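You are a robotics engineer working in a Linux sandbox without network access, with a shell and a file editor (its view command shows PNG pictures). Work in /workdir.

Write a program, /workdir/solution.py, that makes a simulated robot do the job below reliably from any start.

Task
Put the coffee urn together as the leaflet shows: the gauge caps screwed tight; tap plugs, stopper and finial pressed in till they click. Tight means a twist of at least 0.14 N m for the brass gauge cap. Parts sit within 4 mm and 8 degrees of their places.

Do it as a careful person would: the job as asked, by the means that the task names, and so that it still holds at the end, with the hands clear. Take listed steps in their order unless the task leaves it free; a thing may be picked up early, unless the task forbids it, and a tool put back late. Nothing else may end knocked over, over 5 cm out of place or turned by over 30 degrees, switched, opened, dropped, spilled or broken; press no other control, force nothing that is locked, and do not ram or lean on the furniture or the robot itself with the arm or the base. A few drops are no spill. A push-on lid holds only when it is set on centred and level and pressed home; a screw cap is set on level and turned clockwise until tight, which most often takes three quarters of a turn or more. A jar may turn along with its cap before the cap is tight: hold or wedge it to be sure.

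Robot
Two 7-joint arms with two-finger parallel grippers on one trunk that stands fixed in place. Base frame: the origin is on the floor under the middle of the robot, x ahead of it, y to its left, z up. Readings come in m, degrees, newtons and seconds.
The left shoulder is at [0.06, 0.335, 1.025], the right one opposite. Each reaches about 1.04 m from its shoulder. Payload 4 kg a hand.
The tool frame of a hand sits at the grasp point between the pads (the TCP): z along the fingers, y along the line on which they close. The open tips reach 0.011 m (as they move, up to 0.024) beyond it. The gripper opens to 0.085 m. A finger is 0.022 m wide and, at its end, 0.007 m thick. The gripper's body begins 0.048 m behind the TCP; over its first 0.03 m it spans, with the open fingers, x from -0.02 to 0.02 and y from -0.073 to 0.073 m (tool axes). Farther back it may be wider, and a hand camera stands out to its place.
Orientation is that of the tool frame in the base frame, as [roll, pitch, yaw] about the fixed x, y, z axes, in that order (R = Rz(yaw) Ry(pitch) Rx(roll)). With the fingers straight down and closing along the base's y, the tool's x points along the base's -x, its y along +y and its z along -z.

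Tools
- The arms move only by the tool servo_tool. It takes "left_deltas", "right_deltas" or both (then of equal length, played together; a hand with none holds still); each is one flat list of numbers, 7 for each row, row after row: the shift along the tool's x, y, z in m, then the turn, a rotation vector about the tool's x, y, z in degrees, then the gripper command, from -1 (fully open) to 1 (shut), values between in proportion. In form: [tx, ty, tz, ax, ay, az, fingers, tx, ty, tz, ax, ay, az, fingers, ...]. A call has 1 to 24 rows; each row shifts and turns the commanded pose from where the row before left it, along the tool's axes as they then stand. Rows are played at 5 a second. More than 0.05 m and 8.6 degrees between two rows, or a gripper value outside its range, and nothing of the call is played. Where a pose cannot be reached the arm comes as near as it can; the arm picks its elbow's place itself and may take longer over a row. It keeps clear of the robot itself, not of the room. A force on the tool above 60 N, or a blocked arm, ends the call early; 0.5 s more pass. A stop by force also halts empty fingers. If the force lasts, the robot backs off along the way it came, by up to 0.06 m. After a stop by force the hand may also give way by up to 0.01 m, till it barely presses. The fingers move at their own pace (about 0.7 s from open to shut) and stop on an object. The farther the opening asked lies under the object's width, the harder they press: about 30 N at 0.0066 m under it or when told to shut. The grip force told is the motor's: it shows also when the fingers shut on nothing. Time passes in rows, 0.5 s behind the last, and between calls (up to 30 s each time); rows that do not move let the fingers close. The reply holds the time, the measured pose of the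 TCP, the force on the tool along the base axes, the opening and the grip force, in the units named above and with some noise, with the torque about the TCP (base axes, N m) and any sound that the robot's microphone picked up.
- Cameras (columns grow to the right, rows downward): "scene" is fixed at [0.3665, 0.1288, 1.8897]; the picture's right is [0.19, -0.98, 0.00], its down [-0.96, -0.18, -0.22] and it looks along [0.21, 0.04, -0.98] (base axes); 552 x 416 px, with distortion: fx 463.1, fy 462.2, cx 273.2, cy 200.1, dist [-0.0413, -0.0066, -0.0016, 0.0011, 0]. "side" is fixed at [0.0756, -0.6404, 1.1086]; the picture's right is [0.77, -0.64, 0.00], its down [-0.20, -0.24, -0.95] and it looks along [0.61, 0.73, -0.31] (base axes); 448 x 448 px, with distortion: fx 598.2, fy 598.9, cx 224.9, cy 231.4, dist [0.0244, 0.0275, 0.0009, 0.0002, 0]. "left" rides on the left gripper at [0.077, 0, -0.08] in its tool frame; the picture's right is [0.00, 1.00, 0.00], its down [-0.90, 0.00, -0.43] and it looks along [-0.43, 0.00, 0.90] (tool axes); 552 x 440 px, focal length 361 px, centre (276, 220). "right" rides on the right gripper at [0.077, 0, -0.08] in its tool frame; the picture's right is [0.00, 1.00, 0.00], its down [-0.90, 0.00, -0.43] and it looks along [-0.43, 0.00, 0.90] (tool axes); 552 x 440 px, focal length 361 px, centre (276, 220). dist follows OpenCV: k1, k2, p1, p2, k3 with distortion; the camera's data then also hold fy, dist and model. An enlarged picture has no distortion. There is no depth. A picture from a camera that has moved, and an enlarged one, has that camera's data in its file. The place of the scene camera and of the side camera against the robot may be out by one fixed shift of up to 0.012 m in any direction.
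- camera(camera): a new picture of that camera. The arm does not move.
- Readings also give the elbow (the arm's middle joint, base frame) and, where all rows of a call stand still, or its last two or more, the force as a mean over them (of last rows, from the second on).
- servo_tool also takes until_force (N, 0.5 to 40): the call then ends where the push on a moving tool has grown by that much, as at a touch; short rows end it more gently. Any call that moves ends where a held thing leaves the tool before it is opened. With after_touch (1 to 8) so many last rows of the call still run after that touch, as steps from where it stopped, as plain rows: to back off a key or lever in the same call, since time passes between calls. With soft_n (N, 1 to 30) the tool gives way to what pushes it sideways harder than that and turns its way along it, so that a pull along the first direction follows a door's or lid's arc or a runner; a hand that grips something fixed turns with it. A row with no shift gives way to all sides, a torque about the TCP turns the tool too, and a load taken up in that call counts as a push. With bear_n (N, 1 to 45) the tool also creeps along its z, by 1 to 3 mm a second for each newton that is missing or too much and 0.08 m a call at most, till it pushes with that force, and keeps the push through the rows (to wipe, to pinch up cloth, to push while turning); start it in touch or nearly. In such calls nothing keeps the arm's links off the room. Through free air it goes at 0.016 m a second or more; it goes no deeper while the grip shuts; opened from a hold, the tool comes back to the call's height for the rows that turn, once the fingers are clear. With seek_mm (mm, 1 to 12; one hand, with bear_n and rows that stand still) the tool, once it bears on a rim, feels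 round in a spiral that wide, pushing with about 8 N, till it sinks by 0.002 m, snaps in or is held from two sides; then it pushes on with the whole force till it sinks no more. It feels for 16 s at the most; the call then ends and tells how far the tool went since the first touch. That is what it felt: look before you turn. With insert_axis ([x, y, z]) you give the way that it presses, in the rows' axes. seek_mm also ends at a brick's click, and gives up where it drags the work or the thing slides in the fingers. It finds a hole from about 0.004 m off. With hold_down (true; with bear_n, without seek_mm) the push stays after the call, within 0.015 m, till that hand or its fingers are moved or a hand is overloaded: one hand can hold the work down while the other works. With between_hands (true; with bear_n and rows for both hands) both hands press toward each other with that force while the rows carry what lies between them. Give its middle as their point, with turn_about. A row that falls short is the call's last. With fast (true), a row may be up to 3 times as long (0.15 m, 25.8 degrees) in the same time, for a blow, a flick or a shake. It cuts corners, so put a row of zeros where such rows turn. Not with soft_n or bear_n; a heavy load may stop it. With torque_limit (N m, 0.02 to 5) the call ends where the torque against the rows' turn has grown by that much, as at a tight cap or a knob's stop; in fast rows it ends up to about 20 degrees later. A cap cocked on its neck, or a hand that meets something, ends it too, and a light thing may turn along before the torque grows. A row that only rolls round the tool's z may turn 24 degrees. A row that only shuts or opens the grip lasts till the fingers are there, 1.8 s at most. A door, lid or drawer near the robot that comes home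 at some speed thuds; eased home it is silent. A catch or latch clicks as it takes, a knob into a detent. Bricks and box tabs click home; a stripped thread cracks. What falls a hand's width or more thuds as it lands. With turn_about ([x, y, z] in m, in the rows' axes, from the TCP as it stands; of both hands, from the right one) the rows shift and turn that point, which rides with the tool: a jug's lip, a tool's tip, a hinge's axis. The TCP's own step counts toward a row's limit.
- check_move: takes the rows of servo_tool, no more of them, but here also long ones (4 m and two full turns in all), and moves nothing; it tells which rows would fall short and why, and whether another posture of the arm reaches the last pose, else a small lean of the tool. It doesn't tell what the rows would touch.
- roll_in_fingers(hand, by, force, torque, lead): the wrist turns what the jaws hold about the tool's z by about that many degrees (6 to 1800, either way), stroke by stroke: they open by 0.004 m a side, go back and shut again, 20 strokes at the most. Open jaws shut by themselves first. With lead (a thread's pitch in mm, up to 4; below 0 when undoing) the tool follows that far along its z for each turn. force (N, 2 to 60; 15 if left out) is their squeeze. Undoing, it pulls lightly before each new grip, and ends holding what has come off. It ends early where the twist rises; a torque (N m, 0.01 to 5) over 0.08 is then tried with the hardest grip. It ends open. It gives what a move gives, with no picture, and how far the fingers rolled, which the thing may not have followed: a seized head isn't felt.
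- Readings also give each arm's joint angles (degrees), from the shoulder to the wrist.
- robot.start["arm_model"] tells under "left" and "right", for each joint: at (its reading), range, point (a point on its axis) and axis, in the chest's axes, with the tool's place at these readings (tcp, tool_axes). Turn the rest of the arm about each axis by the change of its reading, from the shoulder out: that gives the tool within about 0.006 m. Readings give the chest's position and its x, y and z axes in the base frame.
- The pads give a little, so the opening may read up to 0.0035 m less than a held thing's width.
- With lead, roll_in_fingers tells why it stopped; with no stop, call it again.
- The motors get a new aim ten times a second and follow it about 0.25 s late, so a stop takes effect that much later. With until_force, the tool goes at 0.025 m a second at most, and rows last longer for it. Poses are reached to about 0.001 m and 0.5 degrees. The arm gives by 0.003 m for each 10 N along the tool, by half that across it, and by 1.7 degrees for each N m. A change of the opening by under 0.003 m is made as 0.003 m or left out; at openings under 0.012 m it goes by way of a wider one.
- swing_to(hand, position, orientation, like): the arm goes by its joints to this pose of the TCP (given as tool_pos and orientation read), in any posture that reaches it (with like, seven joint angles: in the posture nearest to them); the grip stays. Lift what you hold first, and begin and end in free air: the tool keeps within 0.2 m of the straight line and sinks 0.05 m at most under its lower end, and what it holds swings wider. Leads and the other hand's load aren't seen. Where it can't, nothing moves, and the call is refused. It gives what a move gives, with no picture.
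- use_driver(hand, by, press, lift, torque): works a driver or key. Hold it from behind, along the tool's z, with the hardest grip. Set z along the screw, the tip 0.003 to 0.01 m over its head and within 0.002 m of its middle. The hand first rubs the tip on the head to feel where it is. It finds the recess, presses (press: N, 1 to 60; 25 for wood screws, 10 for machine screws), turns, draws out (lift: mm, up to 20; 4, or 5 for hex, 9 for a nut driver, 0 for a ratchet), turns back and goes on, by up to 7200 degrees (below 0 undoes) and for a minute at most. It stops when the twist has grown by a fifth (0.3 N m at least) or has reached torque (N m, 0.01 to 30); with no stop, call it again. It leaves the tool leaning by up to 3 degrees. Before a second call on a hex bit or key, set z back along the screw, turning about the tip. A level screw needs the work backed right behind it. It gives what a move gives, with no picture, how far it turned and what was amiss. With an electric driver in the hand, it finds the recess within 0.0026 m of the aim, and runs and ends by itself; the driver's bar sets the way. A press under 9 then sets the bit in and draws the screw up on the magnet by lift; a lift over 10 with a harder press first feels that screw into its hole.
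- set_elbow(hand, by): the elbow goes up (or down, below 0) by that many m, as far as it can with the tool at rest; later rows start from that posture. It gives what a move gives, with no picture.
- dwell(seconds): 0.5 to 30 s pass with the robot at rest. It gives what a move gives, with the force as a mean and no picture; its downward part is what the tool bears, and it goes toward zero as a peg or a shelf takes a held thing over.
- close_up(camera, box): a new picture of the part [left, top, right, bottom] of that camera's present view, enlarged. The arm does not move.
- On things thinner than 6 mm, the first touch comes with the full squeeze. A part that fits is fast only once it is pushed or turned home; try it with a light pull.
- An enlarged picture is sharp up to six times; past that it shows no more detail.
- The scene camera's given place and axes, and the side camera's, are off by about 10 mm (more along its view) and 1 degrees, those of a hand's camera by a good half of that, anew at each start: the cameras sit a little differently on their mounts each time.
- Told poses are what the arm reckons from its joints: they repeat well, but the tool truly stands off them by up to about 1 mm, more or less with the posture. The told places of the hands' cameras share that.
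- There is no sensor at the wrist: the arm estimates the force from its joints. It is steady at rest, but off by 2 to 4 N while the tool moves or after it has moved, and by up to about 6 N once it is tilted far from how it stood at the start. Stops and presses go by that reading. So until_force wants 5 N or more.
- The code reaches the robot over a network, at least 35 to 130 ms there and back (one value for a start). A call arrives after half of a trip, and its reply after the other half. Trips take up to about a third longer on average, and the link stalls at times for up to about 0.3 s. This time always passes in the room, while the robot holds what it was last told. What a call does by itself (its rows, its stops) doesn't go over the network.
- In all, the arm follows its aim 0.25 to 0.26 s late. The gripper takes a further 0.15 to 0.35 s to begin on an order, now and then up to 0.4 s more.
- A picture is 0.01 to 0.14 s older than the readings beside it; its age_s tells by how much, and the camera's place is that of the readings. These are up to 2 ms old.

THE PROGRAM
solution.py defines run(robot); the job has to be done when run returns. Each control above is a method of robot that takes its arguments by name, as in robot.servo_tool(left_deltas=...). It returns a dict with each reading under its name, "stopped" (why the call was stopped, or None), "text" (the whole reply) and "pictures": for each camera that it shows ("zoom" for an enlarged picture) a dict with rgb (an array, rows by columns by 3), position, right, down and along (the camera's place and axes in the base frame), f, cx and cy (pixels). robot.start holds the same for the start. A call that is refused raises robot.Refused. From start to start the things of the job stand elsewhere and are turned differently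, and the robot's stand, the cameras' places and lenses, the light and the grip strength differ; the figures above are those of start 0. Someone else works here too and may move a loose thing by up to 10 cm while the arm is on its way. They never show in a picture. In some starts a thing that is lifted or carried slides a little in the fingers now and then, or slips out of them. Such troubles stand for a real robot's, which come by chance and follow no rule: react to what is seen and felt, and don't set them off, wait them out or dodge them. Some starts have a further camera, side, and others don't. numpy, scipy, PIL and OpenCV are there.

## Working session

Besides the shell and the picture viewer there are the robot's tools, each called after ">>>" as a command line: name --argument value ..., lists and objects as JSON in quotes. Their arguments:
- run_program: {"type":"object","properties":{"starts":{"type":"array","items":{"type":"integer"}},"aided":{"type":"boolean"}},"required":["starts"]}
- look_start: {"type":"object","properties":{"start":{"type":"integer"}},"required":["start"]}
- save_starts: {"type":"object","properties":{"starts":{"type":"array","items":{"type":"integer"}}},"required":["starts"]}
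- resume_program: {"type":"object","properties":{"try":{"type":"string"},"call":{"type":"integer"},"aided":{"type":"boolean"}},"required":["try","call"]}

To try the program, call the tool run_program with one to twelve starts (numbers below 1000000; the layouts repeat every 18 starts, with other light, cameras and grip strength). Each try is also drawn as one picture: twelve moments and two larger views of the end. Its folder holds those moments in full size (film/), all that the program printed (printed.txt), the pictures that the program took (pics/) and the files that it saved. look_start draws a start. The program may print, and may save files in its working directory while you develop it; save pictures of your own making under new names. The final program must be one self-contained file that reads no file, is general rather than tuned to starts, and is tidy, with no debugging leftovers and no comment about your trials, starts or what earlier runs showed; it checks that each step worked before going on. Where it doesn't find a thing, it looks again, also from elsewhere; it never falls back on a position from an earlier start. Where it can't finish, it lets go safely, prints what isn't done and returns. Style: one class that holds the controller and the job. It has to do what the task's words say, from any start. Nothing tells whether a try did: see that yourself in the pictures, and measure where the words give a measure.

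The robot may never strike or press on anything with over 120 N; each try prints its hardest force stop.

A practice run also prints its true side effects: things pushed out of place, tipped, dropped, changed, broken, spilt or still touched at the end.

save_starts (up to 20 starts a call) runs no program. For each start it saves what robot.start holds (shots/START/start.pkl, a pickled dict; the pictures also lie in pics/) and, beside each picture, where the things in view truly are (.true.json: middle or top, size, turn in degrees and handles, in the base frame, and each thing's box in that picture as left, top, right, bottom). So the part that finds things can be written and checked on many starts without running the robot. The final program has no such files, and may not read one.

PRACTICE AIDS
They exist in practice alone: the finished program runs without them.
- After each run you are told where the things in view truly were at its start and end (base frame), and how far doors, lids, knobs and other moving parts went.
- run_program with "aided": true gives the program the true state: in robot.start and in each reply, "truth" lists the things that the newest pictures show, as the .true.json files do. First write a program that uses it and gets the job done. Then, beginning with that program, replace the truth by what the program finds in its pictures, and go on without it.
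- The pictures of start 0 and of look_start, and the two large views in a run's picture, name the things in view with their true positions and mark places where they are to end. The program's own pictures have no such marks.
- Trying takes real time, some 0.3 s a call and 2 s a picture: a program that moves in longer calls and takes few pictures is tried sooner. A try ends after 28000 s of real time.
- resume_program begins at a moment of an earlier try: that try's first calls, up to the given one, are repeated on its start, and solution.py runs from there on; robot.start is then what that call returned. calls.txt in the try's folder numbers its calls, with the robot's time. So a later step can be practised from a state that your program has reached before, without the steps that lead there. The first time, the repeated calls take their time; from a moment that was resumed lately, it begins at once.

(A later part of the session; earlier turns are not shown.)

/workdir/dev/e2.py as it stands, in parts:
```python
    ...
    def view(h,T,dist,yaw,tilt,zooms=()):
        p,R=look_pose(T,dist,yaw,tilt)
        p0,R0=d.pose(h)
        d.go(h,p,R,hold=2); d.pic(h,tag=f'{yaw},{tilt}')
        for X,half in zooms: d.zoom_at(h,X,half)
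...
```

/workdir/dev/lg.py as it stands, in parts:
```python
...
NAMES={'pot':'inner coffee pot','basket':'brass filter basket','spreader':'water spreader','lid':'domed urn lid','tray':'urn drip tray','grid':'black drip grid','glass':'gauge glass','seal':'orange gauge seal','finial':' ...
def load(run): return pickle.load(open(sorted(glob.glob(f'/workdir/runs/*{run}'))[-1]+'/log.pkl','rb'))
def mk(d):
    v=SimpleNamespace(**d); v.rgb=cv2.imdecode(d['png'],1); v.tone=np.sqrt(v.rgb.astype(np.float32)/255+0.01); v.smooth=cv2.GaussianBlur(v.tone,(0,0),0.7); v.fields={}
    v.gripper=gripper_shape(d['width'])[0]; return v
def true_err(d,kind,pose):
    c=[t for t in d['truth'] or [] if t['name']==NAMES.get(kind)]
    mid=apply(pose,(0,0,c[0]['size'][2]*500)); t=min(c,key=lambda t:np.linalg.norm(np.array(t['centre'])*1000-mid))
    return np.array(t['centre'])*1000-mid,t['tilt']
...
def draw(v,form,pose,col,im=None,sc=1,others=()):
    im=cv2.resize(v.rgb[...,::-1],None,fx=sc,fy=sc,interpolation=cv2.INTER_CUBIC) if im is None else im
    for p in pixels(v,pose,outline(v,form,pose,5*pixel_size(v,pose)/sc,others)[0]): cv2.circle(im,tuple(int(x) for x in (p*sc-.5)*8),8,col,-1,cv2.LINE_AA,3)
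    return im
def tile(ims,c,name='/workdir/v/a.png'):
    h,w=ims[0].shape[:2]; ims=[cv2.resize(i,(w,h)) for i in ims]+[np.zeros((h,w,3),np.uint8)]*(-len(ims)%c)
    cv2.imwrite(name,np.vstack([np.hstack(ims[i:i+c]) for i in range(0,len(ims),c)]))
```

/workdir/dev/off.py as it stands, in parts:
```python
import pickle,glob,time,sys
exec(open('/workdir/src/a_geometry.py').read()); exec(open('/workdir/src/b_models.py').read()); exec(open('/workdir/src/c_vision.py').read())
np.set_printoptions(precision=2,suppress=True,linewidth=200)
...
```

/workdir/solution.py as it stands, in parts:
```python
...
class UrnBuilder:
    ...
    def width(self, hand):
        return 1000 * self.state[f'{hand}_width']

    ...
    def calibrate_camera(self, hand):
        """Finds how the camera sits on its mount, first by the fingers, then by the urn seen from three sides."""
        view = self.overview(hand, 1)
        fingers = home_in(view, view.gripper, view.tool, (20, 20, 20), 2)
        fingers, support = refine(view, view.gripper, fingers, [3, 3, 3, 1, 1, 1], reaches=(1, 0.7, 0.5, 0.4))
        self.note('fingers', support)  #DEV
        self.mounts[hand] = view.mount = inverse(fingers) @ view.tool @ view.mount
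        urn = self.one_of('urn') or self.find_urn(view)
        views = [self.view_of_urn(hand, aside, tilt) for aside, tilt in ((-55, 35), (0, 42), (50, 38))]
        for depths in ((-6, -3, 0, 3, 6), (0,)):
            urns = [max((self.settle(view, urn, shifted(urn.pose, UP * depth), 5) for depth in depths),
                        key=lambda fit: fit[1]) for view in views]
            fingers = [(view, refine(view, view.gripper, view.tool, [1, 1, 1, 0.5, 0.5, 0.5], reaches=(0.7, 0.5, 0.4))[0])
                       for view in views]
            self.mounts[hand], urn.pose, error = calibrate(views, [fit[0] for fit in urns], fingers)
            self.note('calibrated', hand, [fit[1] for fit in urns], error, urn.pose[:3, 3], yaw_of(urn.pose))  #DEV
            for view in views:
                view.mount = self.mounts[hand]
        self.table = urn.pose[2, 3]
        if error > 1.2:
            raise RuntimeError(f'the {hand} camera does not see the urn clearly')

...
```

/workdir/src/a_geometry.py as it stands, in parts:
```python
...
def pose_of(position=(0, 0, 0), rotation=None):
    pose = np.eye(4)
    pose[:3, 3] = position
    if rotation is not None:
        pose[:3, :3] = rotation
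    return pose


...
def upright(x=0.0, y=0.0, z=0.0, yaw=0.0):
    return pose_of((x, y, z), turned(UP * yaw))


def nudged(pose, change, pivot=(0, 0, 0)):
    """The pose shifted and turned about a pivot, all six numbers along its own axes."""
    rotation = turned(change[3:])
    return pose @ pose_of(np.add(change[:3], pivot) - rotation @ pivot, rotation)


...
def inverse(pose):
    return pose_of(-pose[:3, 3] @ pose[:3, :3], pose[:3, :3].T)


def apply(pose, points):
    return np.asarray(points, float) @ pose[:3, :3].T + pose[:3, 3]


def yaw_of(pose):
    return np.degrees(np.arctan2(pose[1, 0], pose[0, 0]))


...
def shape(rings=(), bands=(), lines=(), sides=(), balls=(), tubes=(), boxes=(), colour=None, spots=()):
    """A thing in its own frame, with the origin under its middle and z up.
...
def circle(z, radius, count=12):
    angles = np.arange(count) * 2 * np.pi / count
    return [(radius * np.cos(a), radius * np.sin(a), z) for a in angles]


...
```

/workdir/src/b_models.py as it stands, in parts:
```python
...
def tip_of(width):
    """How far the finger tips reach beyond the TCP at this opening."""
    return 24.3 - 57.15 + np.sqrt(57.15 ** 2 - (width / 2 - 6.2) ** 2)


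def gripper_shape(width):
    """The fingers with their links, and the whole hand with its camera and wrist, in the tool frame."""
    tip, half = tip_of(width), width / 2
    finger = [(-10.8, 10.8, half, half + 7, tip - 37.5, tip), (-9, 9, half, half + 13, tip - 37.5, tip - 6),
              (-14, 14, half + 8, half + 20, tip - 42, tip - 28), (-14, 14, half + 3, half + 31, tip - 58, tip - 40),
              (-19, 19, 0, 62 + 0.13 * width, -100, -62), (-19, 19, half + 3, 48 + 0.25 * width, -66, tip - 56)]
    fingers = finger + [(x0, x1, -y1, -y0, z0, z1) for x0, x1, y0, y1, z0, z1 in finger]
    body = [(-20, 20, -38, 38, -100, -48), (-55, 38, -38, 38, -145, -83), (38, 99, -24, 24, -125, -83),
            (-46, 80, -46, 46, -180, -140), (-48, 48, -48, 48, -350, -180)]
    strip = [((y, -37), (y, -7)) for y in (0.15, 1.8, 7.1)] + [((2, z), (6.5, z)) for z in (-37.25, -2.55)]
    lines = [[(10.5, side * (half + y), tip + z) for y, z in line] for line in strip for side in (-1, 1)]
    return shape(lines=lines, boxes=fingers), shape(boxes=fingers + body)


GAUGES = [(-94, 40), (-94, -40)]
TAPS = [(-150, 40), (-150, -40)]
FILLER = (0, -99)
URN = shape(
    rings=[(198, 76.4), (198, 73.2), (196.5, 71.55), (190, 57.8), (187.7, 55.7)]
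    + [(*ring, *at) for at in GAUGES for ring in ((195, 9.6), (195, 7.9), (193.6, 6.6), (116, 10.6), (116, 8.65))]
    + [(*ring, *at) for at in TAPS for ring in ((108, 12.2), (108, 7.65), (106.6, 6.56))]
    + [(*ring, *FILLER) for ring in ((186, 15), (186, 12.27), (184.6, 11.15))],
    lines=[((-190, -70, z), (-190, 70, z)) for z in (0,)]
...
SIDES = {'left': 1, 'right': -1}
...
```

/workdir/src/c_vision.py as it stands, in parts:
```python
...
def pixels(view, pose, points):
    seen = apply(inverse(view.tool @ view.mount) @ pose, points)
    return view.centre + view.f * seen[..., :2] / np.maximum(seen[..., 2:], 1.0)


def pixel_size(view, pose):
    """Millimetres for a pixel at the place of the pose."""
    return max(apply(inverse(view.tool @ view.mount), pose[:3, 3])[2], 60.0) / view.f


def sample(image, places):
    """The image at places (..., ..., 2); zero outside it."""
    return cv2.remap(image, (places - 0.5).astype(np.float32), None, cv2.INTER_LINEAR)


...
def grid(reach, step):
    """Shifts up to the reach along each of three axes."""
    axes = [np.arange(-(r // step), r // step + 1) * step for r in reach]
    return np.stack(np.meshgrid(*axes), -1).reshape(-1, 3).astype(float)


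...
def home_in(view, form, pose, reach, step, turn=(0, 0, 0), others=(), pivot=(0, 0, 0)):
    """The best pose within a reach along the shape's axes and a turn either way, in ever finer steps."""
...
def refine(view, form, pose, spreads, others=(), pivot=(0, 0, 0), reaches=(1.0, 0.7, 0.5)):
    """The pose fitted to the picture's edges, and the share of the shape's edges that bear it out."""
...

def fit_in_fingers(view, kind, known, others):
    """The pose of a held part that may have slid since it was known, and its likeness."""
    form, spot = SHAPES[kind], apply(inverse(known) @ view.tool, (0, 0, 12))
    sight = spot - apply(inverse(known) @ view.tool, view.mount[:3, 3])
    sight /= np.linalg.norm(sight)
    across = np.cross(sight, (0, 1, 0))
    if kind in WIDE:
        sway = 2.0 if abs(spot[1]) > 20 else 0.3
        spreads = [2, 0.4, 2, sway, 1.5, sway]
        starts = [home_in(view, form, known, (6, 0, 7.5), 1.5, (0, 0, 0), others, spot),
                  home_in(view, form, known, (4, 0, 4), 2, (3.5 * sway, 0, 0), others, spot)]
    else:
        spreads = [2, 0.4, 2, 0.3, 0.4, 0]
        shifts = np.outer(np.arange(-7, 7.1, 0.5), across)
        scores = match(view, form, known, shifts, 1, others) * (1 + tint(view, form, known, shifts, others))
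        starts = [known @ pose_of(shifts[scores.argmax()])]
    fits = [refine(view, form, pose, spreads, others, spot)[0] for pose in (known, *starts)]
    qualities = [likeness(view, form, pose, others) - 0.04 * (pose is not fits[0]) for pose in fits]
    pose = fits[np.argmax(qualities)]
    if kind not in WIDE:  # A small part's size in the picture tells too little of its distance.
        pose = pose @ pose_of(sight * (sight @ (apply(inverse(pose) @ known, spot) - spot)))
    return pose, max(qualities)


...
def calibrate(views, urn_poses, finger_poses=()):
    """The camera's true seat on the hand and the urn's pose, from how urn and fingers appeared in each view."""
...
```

>>> run_program --starts '[8,10,4]' --aided true

```text
start 8: the program ran to its end; ended at 119 s after 84 calls; force stops 0; side effects: none; picture: runs/034_start8/film.png
truly, at the start (base frame, m): inner coffee pot middle [0.823, 0.293, 0.78], turned -86.0 degrees; brass filter basket middle [0.755, 0.476, 0.75], turned -88.0 degrees; water spreader middle [0.562, 0.452, 0.733], turned -114.0 degrees; domed urn lid middle [0.835, -0.16, 0.765], turned -78.0 degrees; urn drip tray middle [0.546, 0.305, 0.73], turned -85.0 degrees; black drip grid middle [0.693, 0.281, 0.734], turned -101.0 degrees; gauge glass middle [0.626, -0.119, 0.777], turned -87.0 degrees; orange gauge seal middle [0.51, -0.063, 0.724], turned -103.0 degrees; gauge glass middle [0.629, -0.166, 0.777], turned -87.0 degrees; orange gauge seal middle [0.596, -0.05, 0.724], turned -78.0 degrees; brass finial middle [0.726, -0.046, 0.738], turned -88.0 degrees; brass gauge cap middle [0.673, -0.045, 0.734], turned -116.0 degrees; blue tap plug middle [0.631, -0.216, 0.748], turned -87.0 degrees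; brass gauge cap middle [0.534, -0.138, 0.734], turned -62.0 degrees; red tap plug middle [0.635, -0.272, 0.748], turned -87.0 degrees; black filler stopper middle [0.519, -0.238, 0.734], turned -110.0 degrees
truly, at the end (base frame, m): inner coffee pot middle [0.823, 0.293, 0.78], turned -86.0 degrees; brass filter basket middle [0.755, 0.476, 0.75], turned -88.0 degrees; water spreader middle [0.562, 0.452, 0.733], turned -114.0 degrees; domed urn lid middle [0.835, -0.16, 0.765], turned -78.0 degrees; urn drip tray middle [0.546, 0.305, 0.73], turned -85.0 degrees; black drip grid middle [0.693, 0.281, 0.734], turned -101.0 degrees; gauge glass middle [0.626, -0.119, 0.777], turned -87.0 degrees; orange gauge seal middle [0.51, -0.063, 0.724], turned -103.0 degrees; gauge glass middle [0.629, -0.166, 0.777], turned -87.0 degrees; orange gauge seal middle [0.596, -0.05, 0.724], turned -78.0 degrees; brass finial middle [0.726, -0.046, 0.738], turned -88.0 degrees; brass gauge cap middle [0.673, -0.045, 0.734], turned -116.0 degrees; blue tap plug middle [0.631, -0.216, 0.748], turned -87.0 degrees; brass gauge cap middle [0.534, -0.138, 0.734], turned -62.0 degrees; red tap plug middle [0.635, -0.272, 0.748], turned -87.0 degrees; black filler stopper middle [0.519, -0.238, 0.734], turned -110.0 degrees
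left seen 2.5 0 198 [(3.7, -0.8), (1.7, -0.4), (-0.4, 0.3), (-0.5, 3.5), (-0.5, 7.8), (-0.7, 15.4)]
left seen 2.5 35 198 [(3.3, 1.0), (2.5, 0.3), (-0.4, 0.6), (-0.4, 3.5), (-0.5, 8.8), (-0.5, 14.5)]
left seen 2.5 0 4 [(3.2, 0.0), (1.9, -1.1), (-0.4, 0.7), (-0.5, 3.8), (-0.6, 10.7)]
Traceback (most recent call last):
RuntimeError: the right arm cannot reach its goal
spent {'servo_tool': (38, 23), 'swing_to': (5, 7), 'check_move': (13, 4), 'camera': (8, 4), 'dwell': (20, 8)} 65 cpu 14

start 10: the program ran to its end; ended at 118 s after 80 calls; force stops 0; side effects: none; picture: runs/034_start10/film.png
truly, at the start (base frame, m): inner coffee pot middle [0.772, 0.288, 0.78], turned -89.0 degrees; brass filter basket middle [0.717, 0.455, 0.75], turned -104.0 degrees; water spreader middle [0.571, 0.436, 0.733], turned -111.0 degrees; domed urn lid middle [0.875, -0.152, 0.765], turned -76.0 degrees; urn drip tray middle [0.549, 0.293, 0.73], turned -90.0 degrees; black drip grid middle [0.645, 0.294, 0.734], turned -84.0 degrees; gauge glass middle [0.611, -0.095, 0.777], turned -77.0 degrees; orange gauge seal middle [0.567, -0.032, 0.724], turned -79.0 degrees; gauge glass middle [0.621, -0.141, 0.777], turned -77.0 degrees; orange gauge seal middle [0.635, -0.031, 0.724], turned -83.0 degrees; brass finial middle [0.705, -0.051, 0.738], turned -66.0 degrees; brass gauge cap middle [0.515, -0.166, 0.734], turned -85.0 degrees; blue tap plug middle [0.632, -0.19, 0.748], turned -77.0 degrees; brass gauge cap middle [0.521, -0.234, 0.734], turned -92.0 degrees; red tap plug middle [0.644, -0.244, 0.748], turned -77.0 degrees; black filler stopper middle [0.673, -0.309, 0.734], turned -116.0 degrees
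truly, at the end (base frame, m): inner coffee pot middle [0.772, 0.288, 0.78], turned -89.0 degrees; brass filter basket middle [0.717, 0.455, 0.75], turned -104.0 degrees; water spreader middle [0.571, 0.436, 0.733], turned -111.0 degrees; domed urn lid middle [0.875, -0.152, 0.765], turned -76.0 degrees; urn drip tray middle [0.549, 0.293, 0.73], turned -90.0 degrees; black drip grid middle [0.645, 0.294, 0.734], turned -84.0 degrees; gauge glass middle [0.611, -0.095, 0.777], turned -77.0 degrees; orange gauge seal middle [0.567, -0.032, 0.724], turned -79.0 degrees; gauge glass middle [0.621, -0.141, 0.777], turned -77.0 degrees; orange gauge seal middle [0.635, -0.031, 0.724], turned -83.0 degrees; brass finial middle [0.705, -0.051, 0.738], turned -66.0 degrees; brass gauge cap middle [0.515, -0.166, 0.734], turned -85.0 degrees; blue tap plug middle [0.632, -0.19, 0.748], turned -77.0 degrees; brass gauge cap middle [0.521, -0.234, 0.734], turned -92.0 degrees; red tap plug middle [0.644, -0.244, 0.748], turned -77.0 degrees; black filler stopper middle [0.673, -0.309, 0.734], turned -116.0 degrees
left seen -2.7 0 198 [(3.7, -1.7), (2.4, -1.8), (0.4, 0.3), (0.4, 3.8), (0.3, 10.0)]
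left seen -2.7 35 198 [(3.9, 1.0), (2.0, 0.1), (0.3, 0.2), (0.3, 3.8), (0.2, 9.6)]
left seen -2.7 0 4 [(3.7, -0.2), (1.3, -1.1), (0.1, -0.3), (-0.3, 4.7), (-0.4, 11.6)]
Traceback (most recent call last):
RuntimeError: the right arm cannot reach its goal
spent {'servo_tool': (36, 21), 'swing_to': (5, 7), 'check_move': (13, 4), 'camera': (8, 4), 'dwell': (18, 7)} 62 cpu 14

start 4: the program ran to its end; ended at 122 s after 82 calls; force stops 0; side effects: none; picture: runs/034_start4/film.png
truly, at the start (base frame, m): inner coffee pot middle [0.764, 0.279, 0.78], turned -90.0 degrees; brass filter basket middle [0.765, 0.427, 0.75], turned -98.0 degrees; water spreader middle [0.563, 0.498, 0.733], turned -76.0 degrees; domed urn lid middle [0.85, -0.247, 0.765], turned -62.0 degrees; urn drip tray middle [0.543, 0.313, 0.73], turned -82.0 degrees; black drip grid middle [0.647, 0.304, 0.734], turned -94.0 degrees; gauge glass middle [0.606, -0.133, 0.777], turned -89.0 degrees; orange gauge seal middle [0.512, -0.062, 0.724], turned -86.0 degrees; gauge glass middle [0.607, -0.18, 0.777], turned -89.0 degrees; orange gauge seal middle [0.548, -0.124, 0.724], turned -64.0 degrees; brass finial middle [0.593, -0.077, 0.738], turned -74.0 degrees; brass gauge cap middle [0.665, -0.201, 0.734], turned -108.0 degrees; blue tap plug middle [0.608, -0.23, 0.748], turned -89.0 degrees; brass gauge cap middle [0.536, -0.234, 0.734], turned -99.0 degrees; red tap plug middle [0.608, -0.286, 0.748], turned -89.0 degrees; black filler stopper middle [0.519, -0.287, 0.734], turned -91.0 degrees
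truly, at the end (base frame, m): inner coffee pot middle [0.764, 0.279, 0.78], turned -90.0 degrees; brass filter basket middle [0.765, 0.427, 0.75], turned -98.0 degrees; water spreader middle [0.563, 0.498, 0.733], turned -76.0 degrees; domed urn lid middle [0.85, -0.247, 0.765], turned -62.0 degrees; urn drip tray middle [0.543, 0.313, 0.73], turned -82.0 degrees; black drip grid middle [0.647, 0.304, 0.734], turned -94.0 degrees; gauge glass middle [0.606, -0.133, 0.777], turned -89.0 degrees; orange gauge seal middle [0.512, -0.062, 0.724], turned -86.0 degrees; gauge glass middle [0.607, -0.18, 0.777], turned -89.0 degrees; orange gauge seal middle [0.548, -0.124, 0.724], turned -64.0 degrees; brass finial middle [0.593, -0.077, 0.738], turned -74.0 degrees; brass gauge cap middle [0.665, -0.201, 0.734], turned -108.0 degrees; blue tap plug middle [0.608, -0.23, 0.748], turned -89.0 degrees; brass gauge cap middle [0.536, -0.234, 0.734], turned -99.0 degrees; red tap plug middle [0.608, -0.286, 0.748], turned -89.0 degrees; black filler stopper middle [0.519, -0.287, 0.734], turned -91.0 degrees
left seen 0.0 0 198 [(4.0, -1.0), (1.9, -1.6), (-0.1, -1.2), (-0.1, 1.5), (-0.1, 6.3), (-0.2, 14.2)]
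left seen 0.0 35 198 [(4.8, 0.3), (1.1, 0.5), (0.0, 1.3), (-0.1, 3.7), (-0.2, 9.3)]
left seen 0.0 0 4 [(3.5, 0.3), (1.4, 0.5), (0.1, 0.2), (-0.4, 3.5), (-0.5, 10.6)]
Traceback (most recent call last):
RuntimeError: the right arm cannot reach its goal
spent {'servo_tool': (37, 21), 'swing_to': (5, 7), 'check_move': (13, 4), 'camera': (8, 4), 'dwell': (19, 8)} 63 cpu 14
```

```bash
cd /workdir; cat > dev/c3.py <<'E'
exec(open('/workdir/dev/lg.py').read())
np.set_printoptions(precision=2)
urn_marks = np.array(circle(198, 75, 4) + [(*at, z) for at in GAUGES for z in (116, 195)] + [(*at, 108) for at in TAPS] + [(*FILLER, 186)])
U=upright(717.2,109.6,720)
for run in sys.argv[1:]:
    L=load(run)
    for hand in SIDES:
        ds=[d for d in L if d['hand']==hand]; M=ds[-1]['mount']; obs=[]
        for d in ds[1:]:
            if d['index']>100: break
            v=SimpleNamespace(**d)
            last={}
            for k,p,q,_ in d['marks']:
                if k=='urn' and q>.55 and len(d['marks'])<8: last['urn']=(pixels(v,p,urn_marks),apply(U,urn_marks))
                elif k in NAMES and q>.5 and d['truth'] and abs(p[2,3]-720)<5 and any(t['name']==NAMES[k] for t in d['truth']):
                    e,_=true_err(d,k,p); h=[t for t in d['truth'] if t['name']==NAMES[k]][0]['size'][2]*500
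                    if np.abs(e).max()<8: mid=apply(p,(0,0,h)); last[k,round(mid[0]/20)]=(pixels(v,np.eye(4),mid[None]),(mid+e)[None])
            obs+=[(v,*o) for o in last.values()]
        def res(x):
            out=[]
            for v,px,X in obs:
                w=SimpleNamespace(**{**vars(v),'mount':nudged(M,x[:6]),'f':v.f*(1+x[6]/100)})
                out.append(((pixels(w,np.eye(4),X)-px)*pixel_size(w,pose_of(X.mean(0)))).ravel()/np.sqrt(len(X))**.5)
            return np.concatenate(out+[x*1e-3])
        f=least_squares(res,np.zeros(7),loss='soft_l1'); C=np.linalg.inv(f.jac.T@f.jac)*np.mean(f.fun**2)
        print(run[-7:],hand[0],len(obs),'mount',f.x[:6],'f%',round(f.x[6],2),'+-',np.sqrt(np.diag(C))[[2,6]],'rms',round(np.sqrt(np.mean(f.fun**2)),2),'was',round(np.sqrt(np.mean(res(np.zeros(7))**2)),2))
E
python3 dev/c3.py 033_start10 033_start8 033_start4 032_start5 032_start3 032_start9
```

```text
start10 l 37 mount [-0.09 -2.07 -3.55 -0.27 -0.01  0.05] f% 0.42 +- [1.02 0.25] rms 0.63 was 0.78
start10 r 43 mount [ 2.28  1.42  0.98  0.38 -0.34  0.14] f% 0.22 +- [0.35 0.12] rms 0.47 was 0.98
_start8 l 25 mount [-1.11  2.07  2.68  0.29  0.1   0.15] f% 0.03 +- [0.11 0.02] rms 1.12 was 496.68
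_start8 r 15 mount [ 0.1  -0.37 -2.82 -0.08  0.01  0.  ] f% 1.25 +- [0.67 0.22] rms 0.26 was 0.41
_start4 l 33 mount [ 0.24 -0.09  0.15 -0.04 -0.04  0.28] f% 0.01 +- [0.02 0.01] rms 0.44 was 5.3
_start4 r 82 mount [ 0.83 -0.29 -0.6  -0.06 -0.13  0.1 ] f% 0.32 +- [0.13 0.05] rms 0.27 was 0.35
_start5 l 53 mount [ 0.15 -1.1  -0.09 -0.08 -0.1   0.03] f% -0.07 +- [0.09 0.03] rms 0.69 was 7.12
_start5 r 77 mount [ 0.68  0.29  1.39 -0.05 -0.24  0.21] f% 0.21 +- [0.24 0.09] rms 0.5 was 1.03
_start3 l 30 mount [-1.76  0.45 -0.53  0.11  0.28 -0.1 ] f% 0.05 +- [0.06 0.02] rms 0.66 was 67.57
_start3 r 90 mount [-0.59  0.2   0.41  0.01  0.22 -0.16] f% 0.44 +- [0.12 0.05] rms 0.3 was 0.68
_start9 l 34 mount [-0.04 -0.4  -0.02 -0.06 -0.03 -0.04] f% -0.02 +- [0.06 0.02] rms 0.7 was 3.01
_start9 r 78 mount [ 0.21 -0.17 -0.29  0.06 -0.01  0.06] f% -0.08 +- [0.17 0.07] rms 0.37 was 0.49
```

```bash
cd /workdir; cat > dev/c4.py <<'E'
exec(open('/workdir/dev/lg.py').read())
ims=[]
for run,i in (('033_start10',2),('033_start8',2),('033_start4',2)):
    d=load(run)[i]; v=mk(d); v.mount=[x for x in load(run) if x['hand']==d['hand']][-1]['mount']
    im=draw(v,v.gripper,v.tool,(0,255,0),sc=4)
    ims+=[im[1080:1760,100:780],im[1080:1760,1450:2130]]
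    print(d['width'])
tile(ims[0::2]+ims[1::2],3)
im=cv2.imread('v/a.png'); cv2.imwrite('v/a.png',cv2.resize(im,None,fx=.75,fy=.75,interpolation=cv2.INTER_AREA))
E
python3 dev/c4.py
```

```text
85.2
85.2
85.3
```

View /workdir/v/a.png

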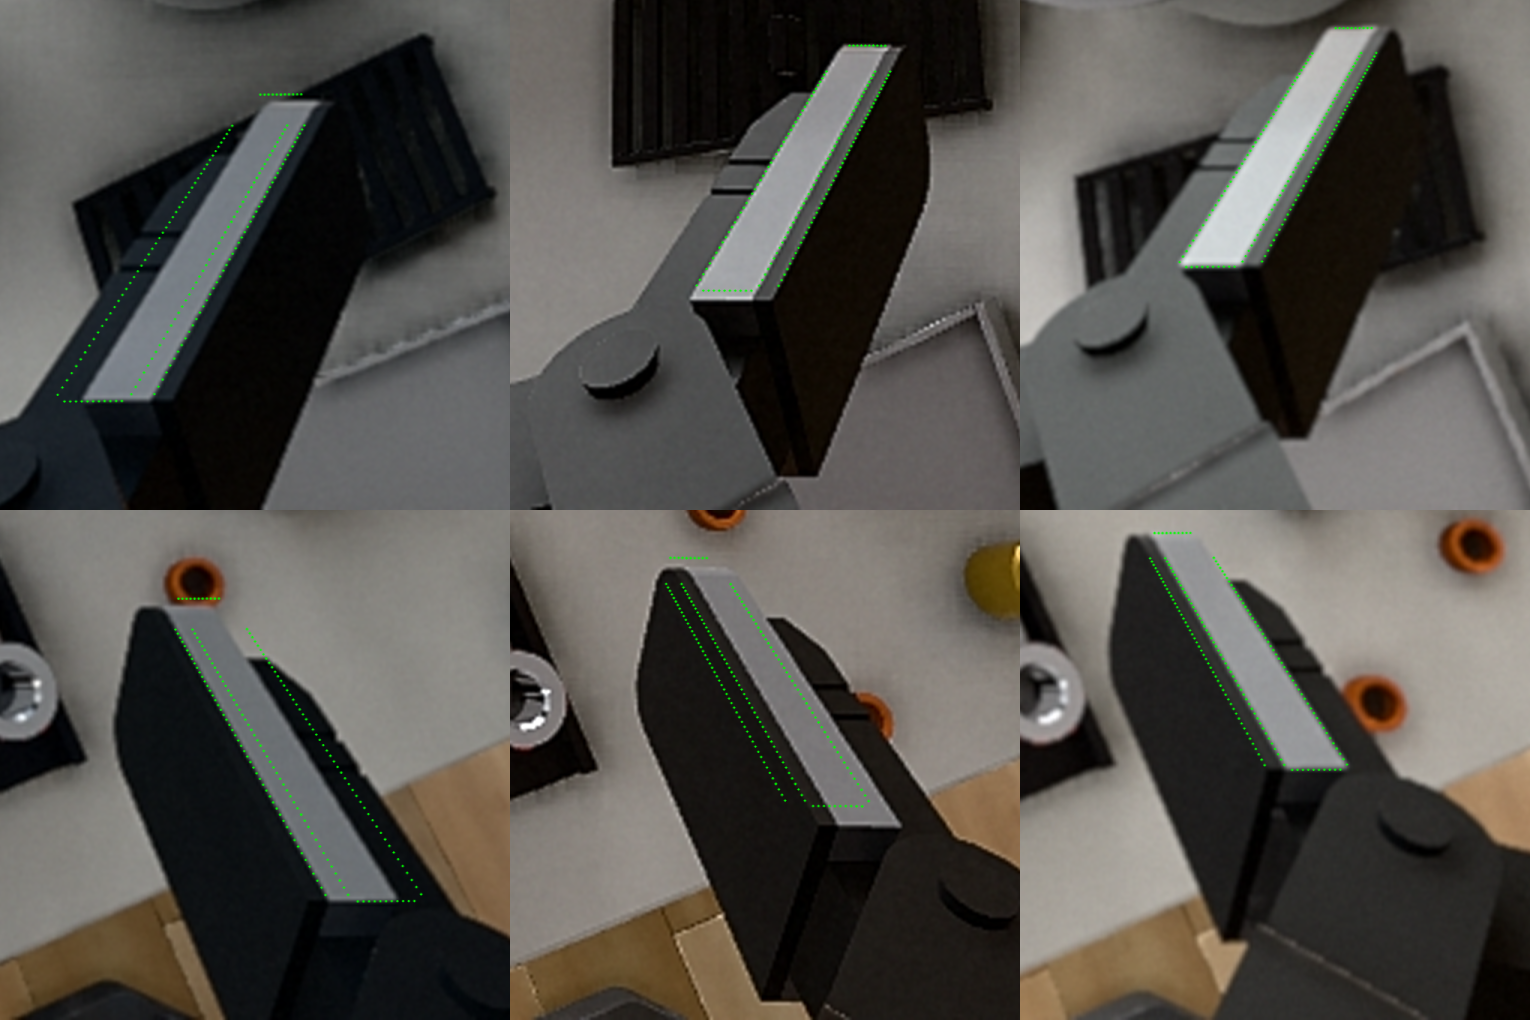

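```bash
cd /workdir; python3 - <<'E'
import re
p='src/b_models.py'; s=open(p).read()
s=s.replace("""    strip = [((y, -37), (y, -7)) for y in (0.15, 1.8, 7.1)] + [((2, z), (6.5, z)) for z in (-37.25, -2.55)]
""","""    strip = [((y, -37), (y, -7)) for y in (1.8, 7.1)] + [((2, z), (6.5, z)) for z in (-37.25, -2.55)]
""")
s=s.replace("""def gripper_shape(width):""","""def strip_border(width, inset):
    \"\"\"Points round the light strip on each finger's side, so far inside its border.\"\"\"
    border = [(y, z) for y in (1.8 + inset, 7.1 - inset) for z in range(-35, -14, 4)]
    border += [(y, inset - 37.25) for y in (3, 4, 5, 6)]
    return np.array([(10.5, side * (width / 2 + y), tip_of(width) + z) for y, z in border for side in (-1, 1)])


def gripper_shape(width):""")
open(p,'w').write(s)
p='src/c_vision.py'; s=open(p).read()
s=s.replace("""def fit_in_fingers(""","""def find_fingers(view, width):
    \"\"\"The pose in which the fingers appear, by their light strips, and the share of their edges that bear it out.\"\"\"
    light, pose, sight = view.smooth.mean(2), view.tool, view.mount[:3, 2]

    def contrast(trial, shifts, inset):
        inside, outside = (sample(light, pixels(view, trial, strip_border(width, way) + shifts[:, None]))
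                           for way in (inset, -inset))
        return np.clip(inside - outside, -0.1, 0.1).mean(1)

    for reach, step, inset, turns in ((22, 1.5, 1.8, [0]), (4, 0.5, 1.0, np.arange(-2, 2.1, 0.5)),
                                      (1.5, 0.25, 0.4, np.arange(-0.6, 0.7, 0.2))):
        shifts = grid((reach,) * 3, step)
        trials = [nudged(pose, np.r_[0, 0, 0, sight * turn]) for turn in turns]
        scores = np.array([contrast(trial, shifts, inset) for trial in trials])
        best, shift = np.unravel_index(scores.argmax(), scores.shape)
        pose = trials[best] @ pose_of(shifts[shift])
    return refine(view, view.gripper, pose, [3, 3, 3, 1, 1, 1], reaches=(0.7, 0.5, 0.4))


def fit_in_fingers(""")
open(p,'w').write(s)
p='src/d_robot.py'; s=open(p).read()
s=s.replace("""        fingers = home_in(view, view.gripper, view.tool, (20, 20, 20), 2)
        fingers, support = refine(view, view.gripper, fingers, [3, 3, 3, 1, 1, 1], reaches=(1, 0.7, 0.5, 0.4))
""","""        fingers, support = find_fingers(view, self.width(hand))
""")
open(p,'w').write(s)
E
cat > dev/c5.py <<'E'
exec(open('/workdir/dev/lg.py').read())
import time
ims=[]
for s in range(18):
    st=pickle.load(open(f'/workdir/shots/{s}/start.pkl','rb'))
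    for hand in SIDES:
        p=st['pictures'][hand]; rgb=np.asarray(p['rgb'])
        tool=pose_of(1000*np.array(st[hand+'_tool_pos']),Rotation.from_euler('xyz',st[hand+'_orientation'],degrees=True).as_matrix())
        l,_,r=np.linalg.svd(np.array([p['right'],p['down'],p['along']]).T); cam=pose_of(1000*np.array(p['position']),l@r)
        tone=np.sqrt(rgb.astype(np.float32)/255+.01); w=1000*st[hand+'_width']
        v=SimpleNamespace(rgb=rgb,tone=tone,smooth=cv2.GaussianBlur(tone,(0,0),.7),fields={},f=p['f'],centre=np.array([p['cx'],p['cy']]),tool=tool,mount=inverse(tool)@cam,gripper=gripper_shape(w)[0])
        t=time.time(); f,q=find_fingers(v,w); d=inverse(tool)@f
        print(s,hand[0],round(q,2),d[:3,3],Rotation.from_matrix(d[:3,:3]).as_rotvec(degrees=True),round(time.time()-t,1),end=' | ' if hand=='left' else '\n')
        im=draw(v,v.gripper,f,(0,255,0),sc=2); ims.append(np.hstack([im[520:880,20:380],im[520:880,740:1100]])[::2,::2] if 0 else cv2.resize(np.hstack([im[520:880,20:380],im[520:880,740:1100]]),None,fx=.45,fy=.45,interpolation=cv2.INTER_AREA))
tile(ims,6)
E
python3 dev/c5.py
```

```text
0 l 1.0 [-3.6  4.9 -4.5] [-0.5 -0.2  0.4] 0.4 | 0 r 1.0 [-1.1  1.1 -0.2] [ 0.2 -0.1 -0.4] 0.3
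1 l 0.8 [-6.  -1.  -5.3] [ 0.7  0.  -1.6] 0.3 | 1 r 0.99 [ 3.3  2.3 -3.9] [-0.  -0.1  0. ] 0.3
2 l 0.95 [-2.3  8.5 -3.7] [-0.3 -0.3 -0.6] 0.3 | 2 r 1.0 [-6.3 -3.1  4.8] [ 0.2 -0.2 -0.4] 0.3
3 l 1.0 [ 0.9  2.2 -0.4] [ 0.2 -0.1 -0.4] 0.3 | 3 r 0.95 [-1.8  3.9 -1.3] [-0.3 -0.3  0.1] 0.3
4 l 1.0 [-3.8 -0.3 12.6] [ 0.3 -0.  -0.6] 0.3 | 4 r 1.0 [-3.9  4.2 13.8] [-0.3 -0.5  0.3] 0.3
5 l 0.98 [ 1.9 -1.  -8. ] [ 0.  -0.2  0.1] 0.3 | 5 r 0.88 [-1.6 -4.5  2.6] [ 0.2 -0.3 -0.1] 0.3
6 l 1.0 [-1.9  1.9 -9.3] [ 0.8 -0.  -1.2] 0.3 | 6 r 1.0 [ 5.4  4.1 -7.2] [ 0.1 -0.4  0.1] 0.3
7 l 1.0 [ 2.9 -7.2  4. ] [ 0.6 -0.1 -0.5] 0.3 | 7 r 0.95 [ 7.8 -2.4  0.6] [-0.  -0.4  0.3] 0.3
8 l 1.0 [-5.2  2.6  9. ] [-0.3 -0.1  0.5] 0.3 | 8 r 0.99 [ 3.7  5.8 -0.4] [-0.1 -0.1 -0.5] 0.3
9 l 0.96 [2.9 2.7 6.9] [ 0.3 -0.1 -0.7] 0.3 | 9 r 0.9 [-2.2 -4.3  6.8] [ 0.4 -0.2 -0.2] 0.3
10 l 0.0 [-5.3 -0.5  0.5] [ 0.5  0.  -1. ] 0.3 | 10 r 1.0 [-6.3 -3.6  1.5] [-0.1 -0.2  0.4] 0.3
11 l 1.0 [ 3.7 -0.7 -0.7] [-0.1  0.5 -0.6] 0.3 | 11 r 0.0 [-2.8 -0.7  3. ] [ 0.3  0.  -0.5] 0.3
12 l 0.93 [-1.4  1.9 -6.7] [ 0.7 -0.5 -1.5] 0.3 | 12 r 0.99 [-0.1  0.4 -5. ] [0.1 0.1 0. ] 0.3
13 l 0.95 [ 1.8  0.8 -8.5] [-0.1 -0.5 -0.1] 0.3 | 13 r 0.96 [ 9.   2.9 -9.4] [ 0.  -0.  -1.5] 0.3
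14 l 0.98 [-2.5  6.   1.1] [ 0.4 -0.  -0.2] 0.3 | 14 r 0.91 [ 1.5 -1.2 10.4] [-0.1 -0.1  0.1] 0.3
15 l 0.0 [-2.7 -0.5 -0.2] [ 0.1  0.  -0.3] 0.3 | 15 r 1.0 [  1.7  -0.4 -11.8] [ 0.1 -0.3  0.1] 0.3
16 l 0.96 [-3.7 -2.8  0.6] [ 0.2  0.  -0.5] 0.3 | 16 r 1.0 [0.5 3.9 0.7] [-0.  -0.1 -0.5] 0.3
17 l 0.93 [-0.5  1.1 -2.2] [ 0.2 -0.3 -0.1] 0.3 | 17 r 0.99 [ 2.3 -5.2  1.1] [-0.1 -0.6 -0.3] 0.3
```

View /workdir/v/a.png

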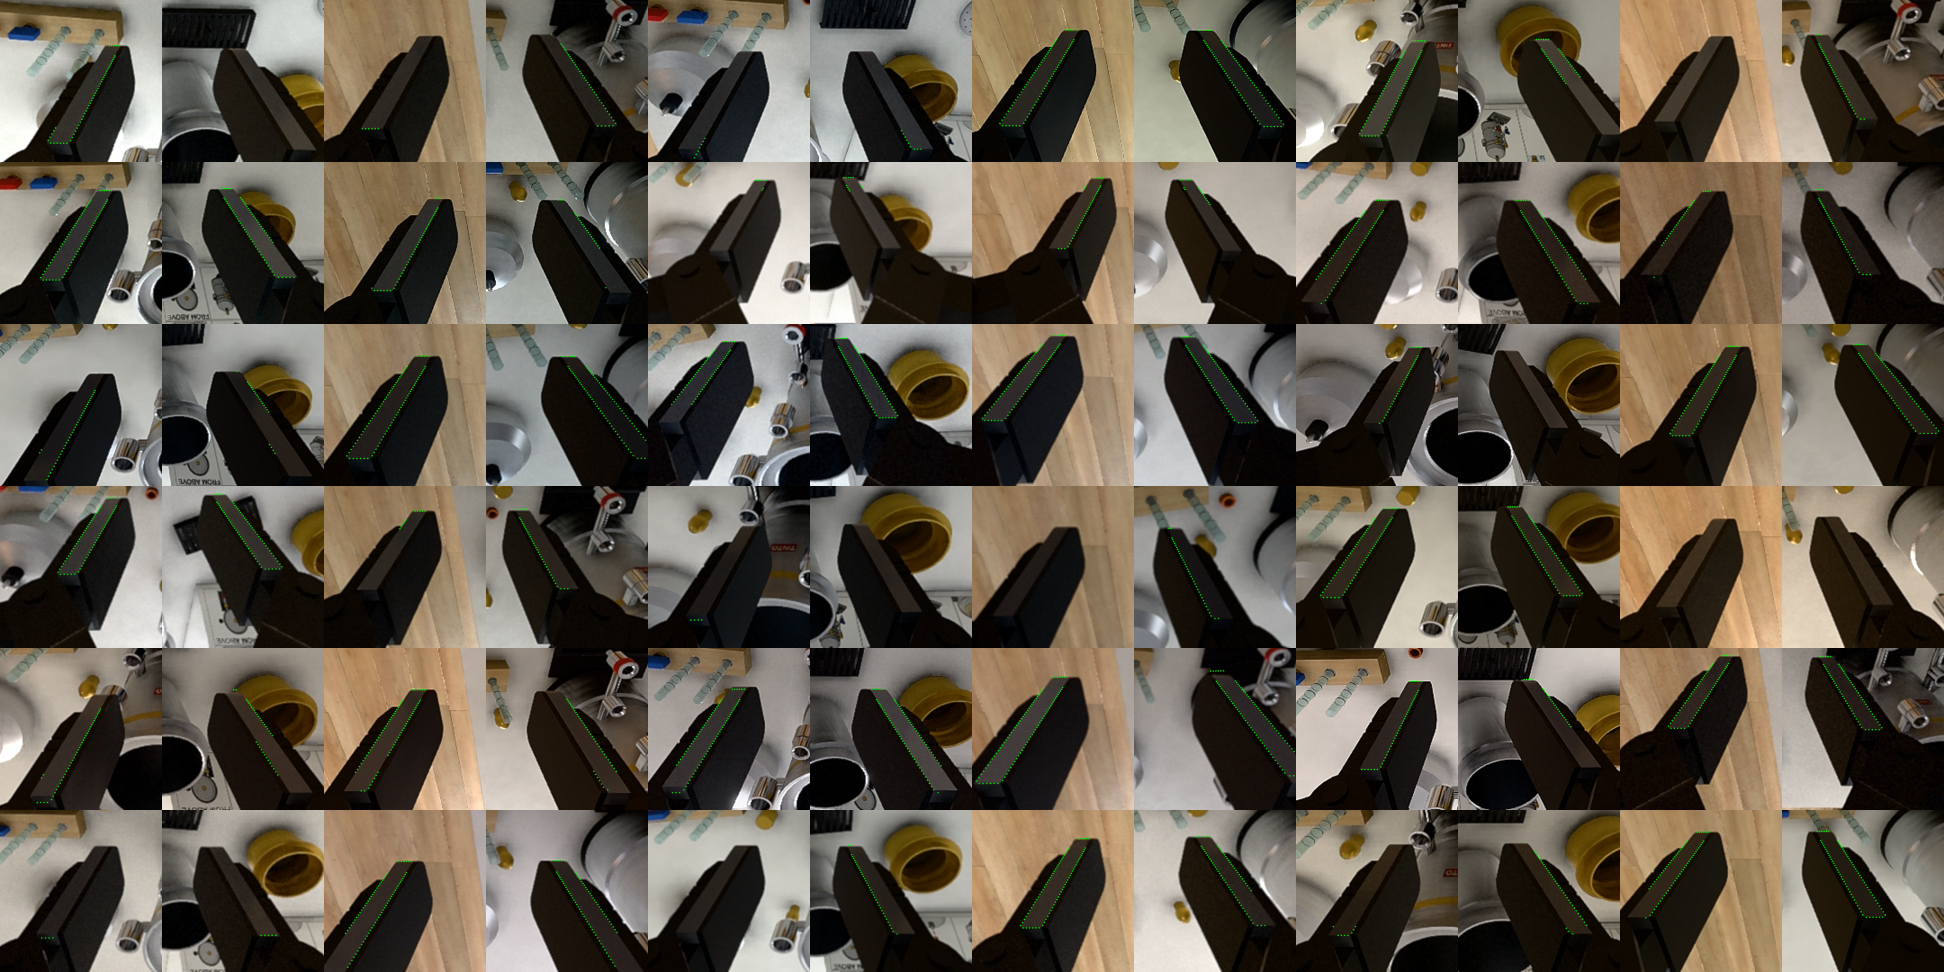

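```bash
cd /workdir; python3 - <<'E'
p='src/c_vision.py'; s=open(p).read()
s=s.replace("""    return refine(view, view.gripper, pose, [3, 3, 3, 1, 1, 1], reaches=(0.7, 0.5, 0.4))
""","""    unhidden = SimpleNamespace(**{**vars(view), 'gripper': shape()})
    return refine(unhidden, view.gripper, pose, [3, 3, 3, 1, 1, 1], reaches=(0.7, 0.5, 0.4))
""")
open(p,'w').write(s)
E
python3 dev/c5.py | awk '{print $1,$3,$(NF/2+4)}' | tr '\n' ';'; echo
cat > dev/c6.py <<'E'
exec(open('/workdir/dev/lg.py').read())
np.set_printoptions(precision=2)
for run in sorted(glob.glob('/workdir/runs/03[23]*')):
    run=run.split('/')[-1]; L=load(run)
    for hand in SIDES:
        ds=[d for d in L[:40] if d['hand']==hand and all(m[0]=='urn' for m in d['marks']) and len(d['marks'])==6][:3]
        vs=[mk(d) for d in ds]; us=[d['marks'][-1][1] for d in ds]
        fs=[(v,*find_fingers(v,v.width)) for v in vs]
        for it in range(2):
            M,U,e=calibrate(vs,us,[f[:2] for f in fs])
            if it: break
            for v in vs: v.mount=M
            us=[refine(v,URN,home_in(v,URN,U,(3,3,0),1,(0,0,1),(),(-50,0,170)),[2,2,1,.3,.3,.5],(),(-50,0,170))[0] for v in vs]; fs=[(v,*find_fingers(v,v.width)) for v in vs]
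        print(run[-7:],hand[0],np.array([f[2] for f in fs]),U[:3,3]-(717.2,109.6,720),round(yaw_of(U),2),round(e,2),end=' | ' if hand=='left' else '\n')
E
python3 dev/c6.py
```

```text
0 0.96 1.4;1 0.94 [;2 0.96 [-6.;3 1.0 r;4 0.98 1.0;5 0.98 0.91;6 0.91 [;7 0.99 0.95;8 1.0 [;9 0.96 [-2.2;10 0.93 0.92;11 1.0 1.0;12 0.92 1.0;13 0.9 0.96;14 0.97 0.91;15 0.96 1.7;16 0.91 1.0;17 0.97 1.0;Traceback (most recent call last):
  File "/workdir/dev/c6.py", line 4, in <module>
    run=run.split('/')[-1]; L=load(run)
                              ~~~~^^^^^
  File "<string>", line 6, in load
FileNotFoundError: [Errno 2] No such file or directory: '/workdir/runs/032_start10/log.pkl'
```

```bash
cd /workdir; sed -i "s#runs/03\[23\]\*')#runs/03[23]*/log.pkl')#; s#run.split('/')\[-1\]#run.split('/')[-2]#" dev/c6.py; python3 dev/c6.py; du -sh runs; df -h /workdir | tail -1
```

```text
_start3 l [0.99 1.   1.  ] [-0.25  0.32 -0.12] -0.08 0.09 | _start3 r [0.97 1.   1.  ] [-0.36  0.33  0.19] 0.01 0.09
_start5 l [0.99 0.99 0.96] [-0.68 -0.04 -0.43] -0.08 0.14 | _start5 r [0.94 0.98 0.98] [ 0.5  -0.27  0.46] 0.05 0.46
_start6 l [1.   0.99 0.93] [-0.09 -0.42 -0.29] -0.45 0.4 | _start6 r [0.98 0.91 0.96] [ 0.74 -0.77  0.09] -0.07 0.22
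_start7 l [0.99 0.94 0.99] [ 0.03 -0.32 -0.07] -0.07 0.12 | _start7 r [0.97 1.   0.99] [0.1  0.66 0.11] -0.03 0.21
_start9 l [0.94 1.   0.97] [ 0.04  0.05 -0.3 ] -0.01 0.25 | _start9 r [0.97 0.97 0.99] [-0.14 -0.07 -0.67] -0.04 0.11
start10 l [0.99 0.98 1.  ] [-0.28 -0.08  0.3 ] -0.01 0.1 | start10 r [0.96 0.97 0.97] [-1.28  0.14 -0.51] 0.08 0.16
_start4 l [0.96 0.96 0.94] [ 0.13  0.1  -0.06] 0.03 0.16 | _start4 r [0.96 0.96 0.98] [-0.11  0.49 -0.03] 0.02 0.16
_start7 l [0.99 0.95 0.99] [-0.26 -0.37 -0.03] -0.02 0.14 | _start7 r [0.97 1.   0.97] [0.25 0.56 0.23] -0.04 0.18
_start8 l [0.94 0.99 1.  ] [-0.42 -0.1  -0.19] -0.03 0.11 | _start8 r [0.98 0.99 0.97] [-0.06  0.05  0.36] -0.07 0.11
2.5G	runs
/dev/vda        252G  4.0G   78G   5% /
```

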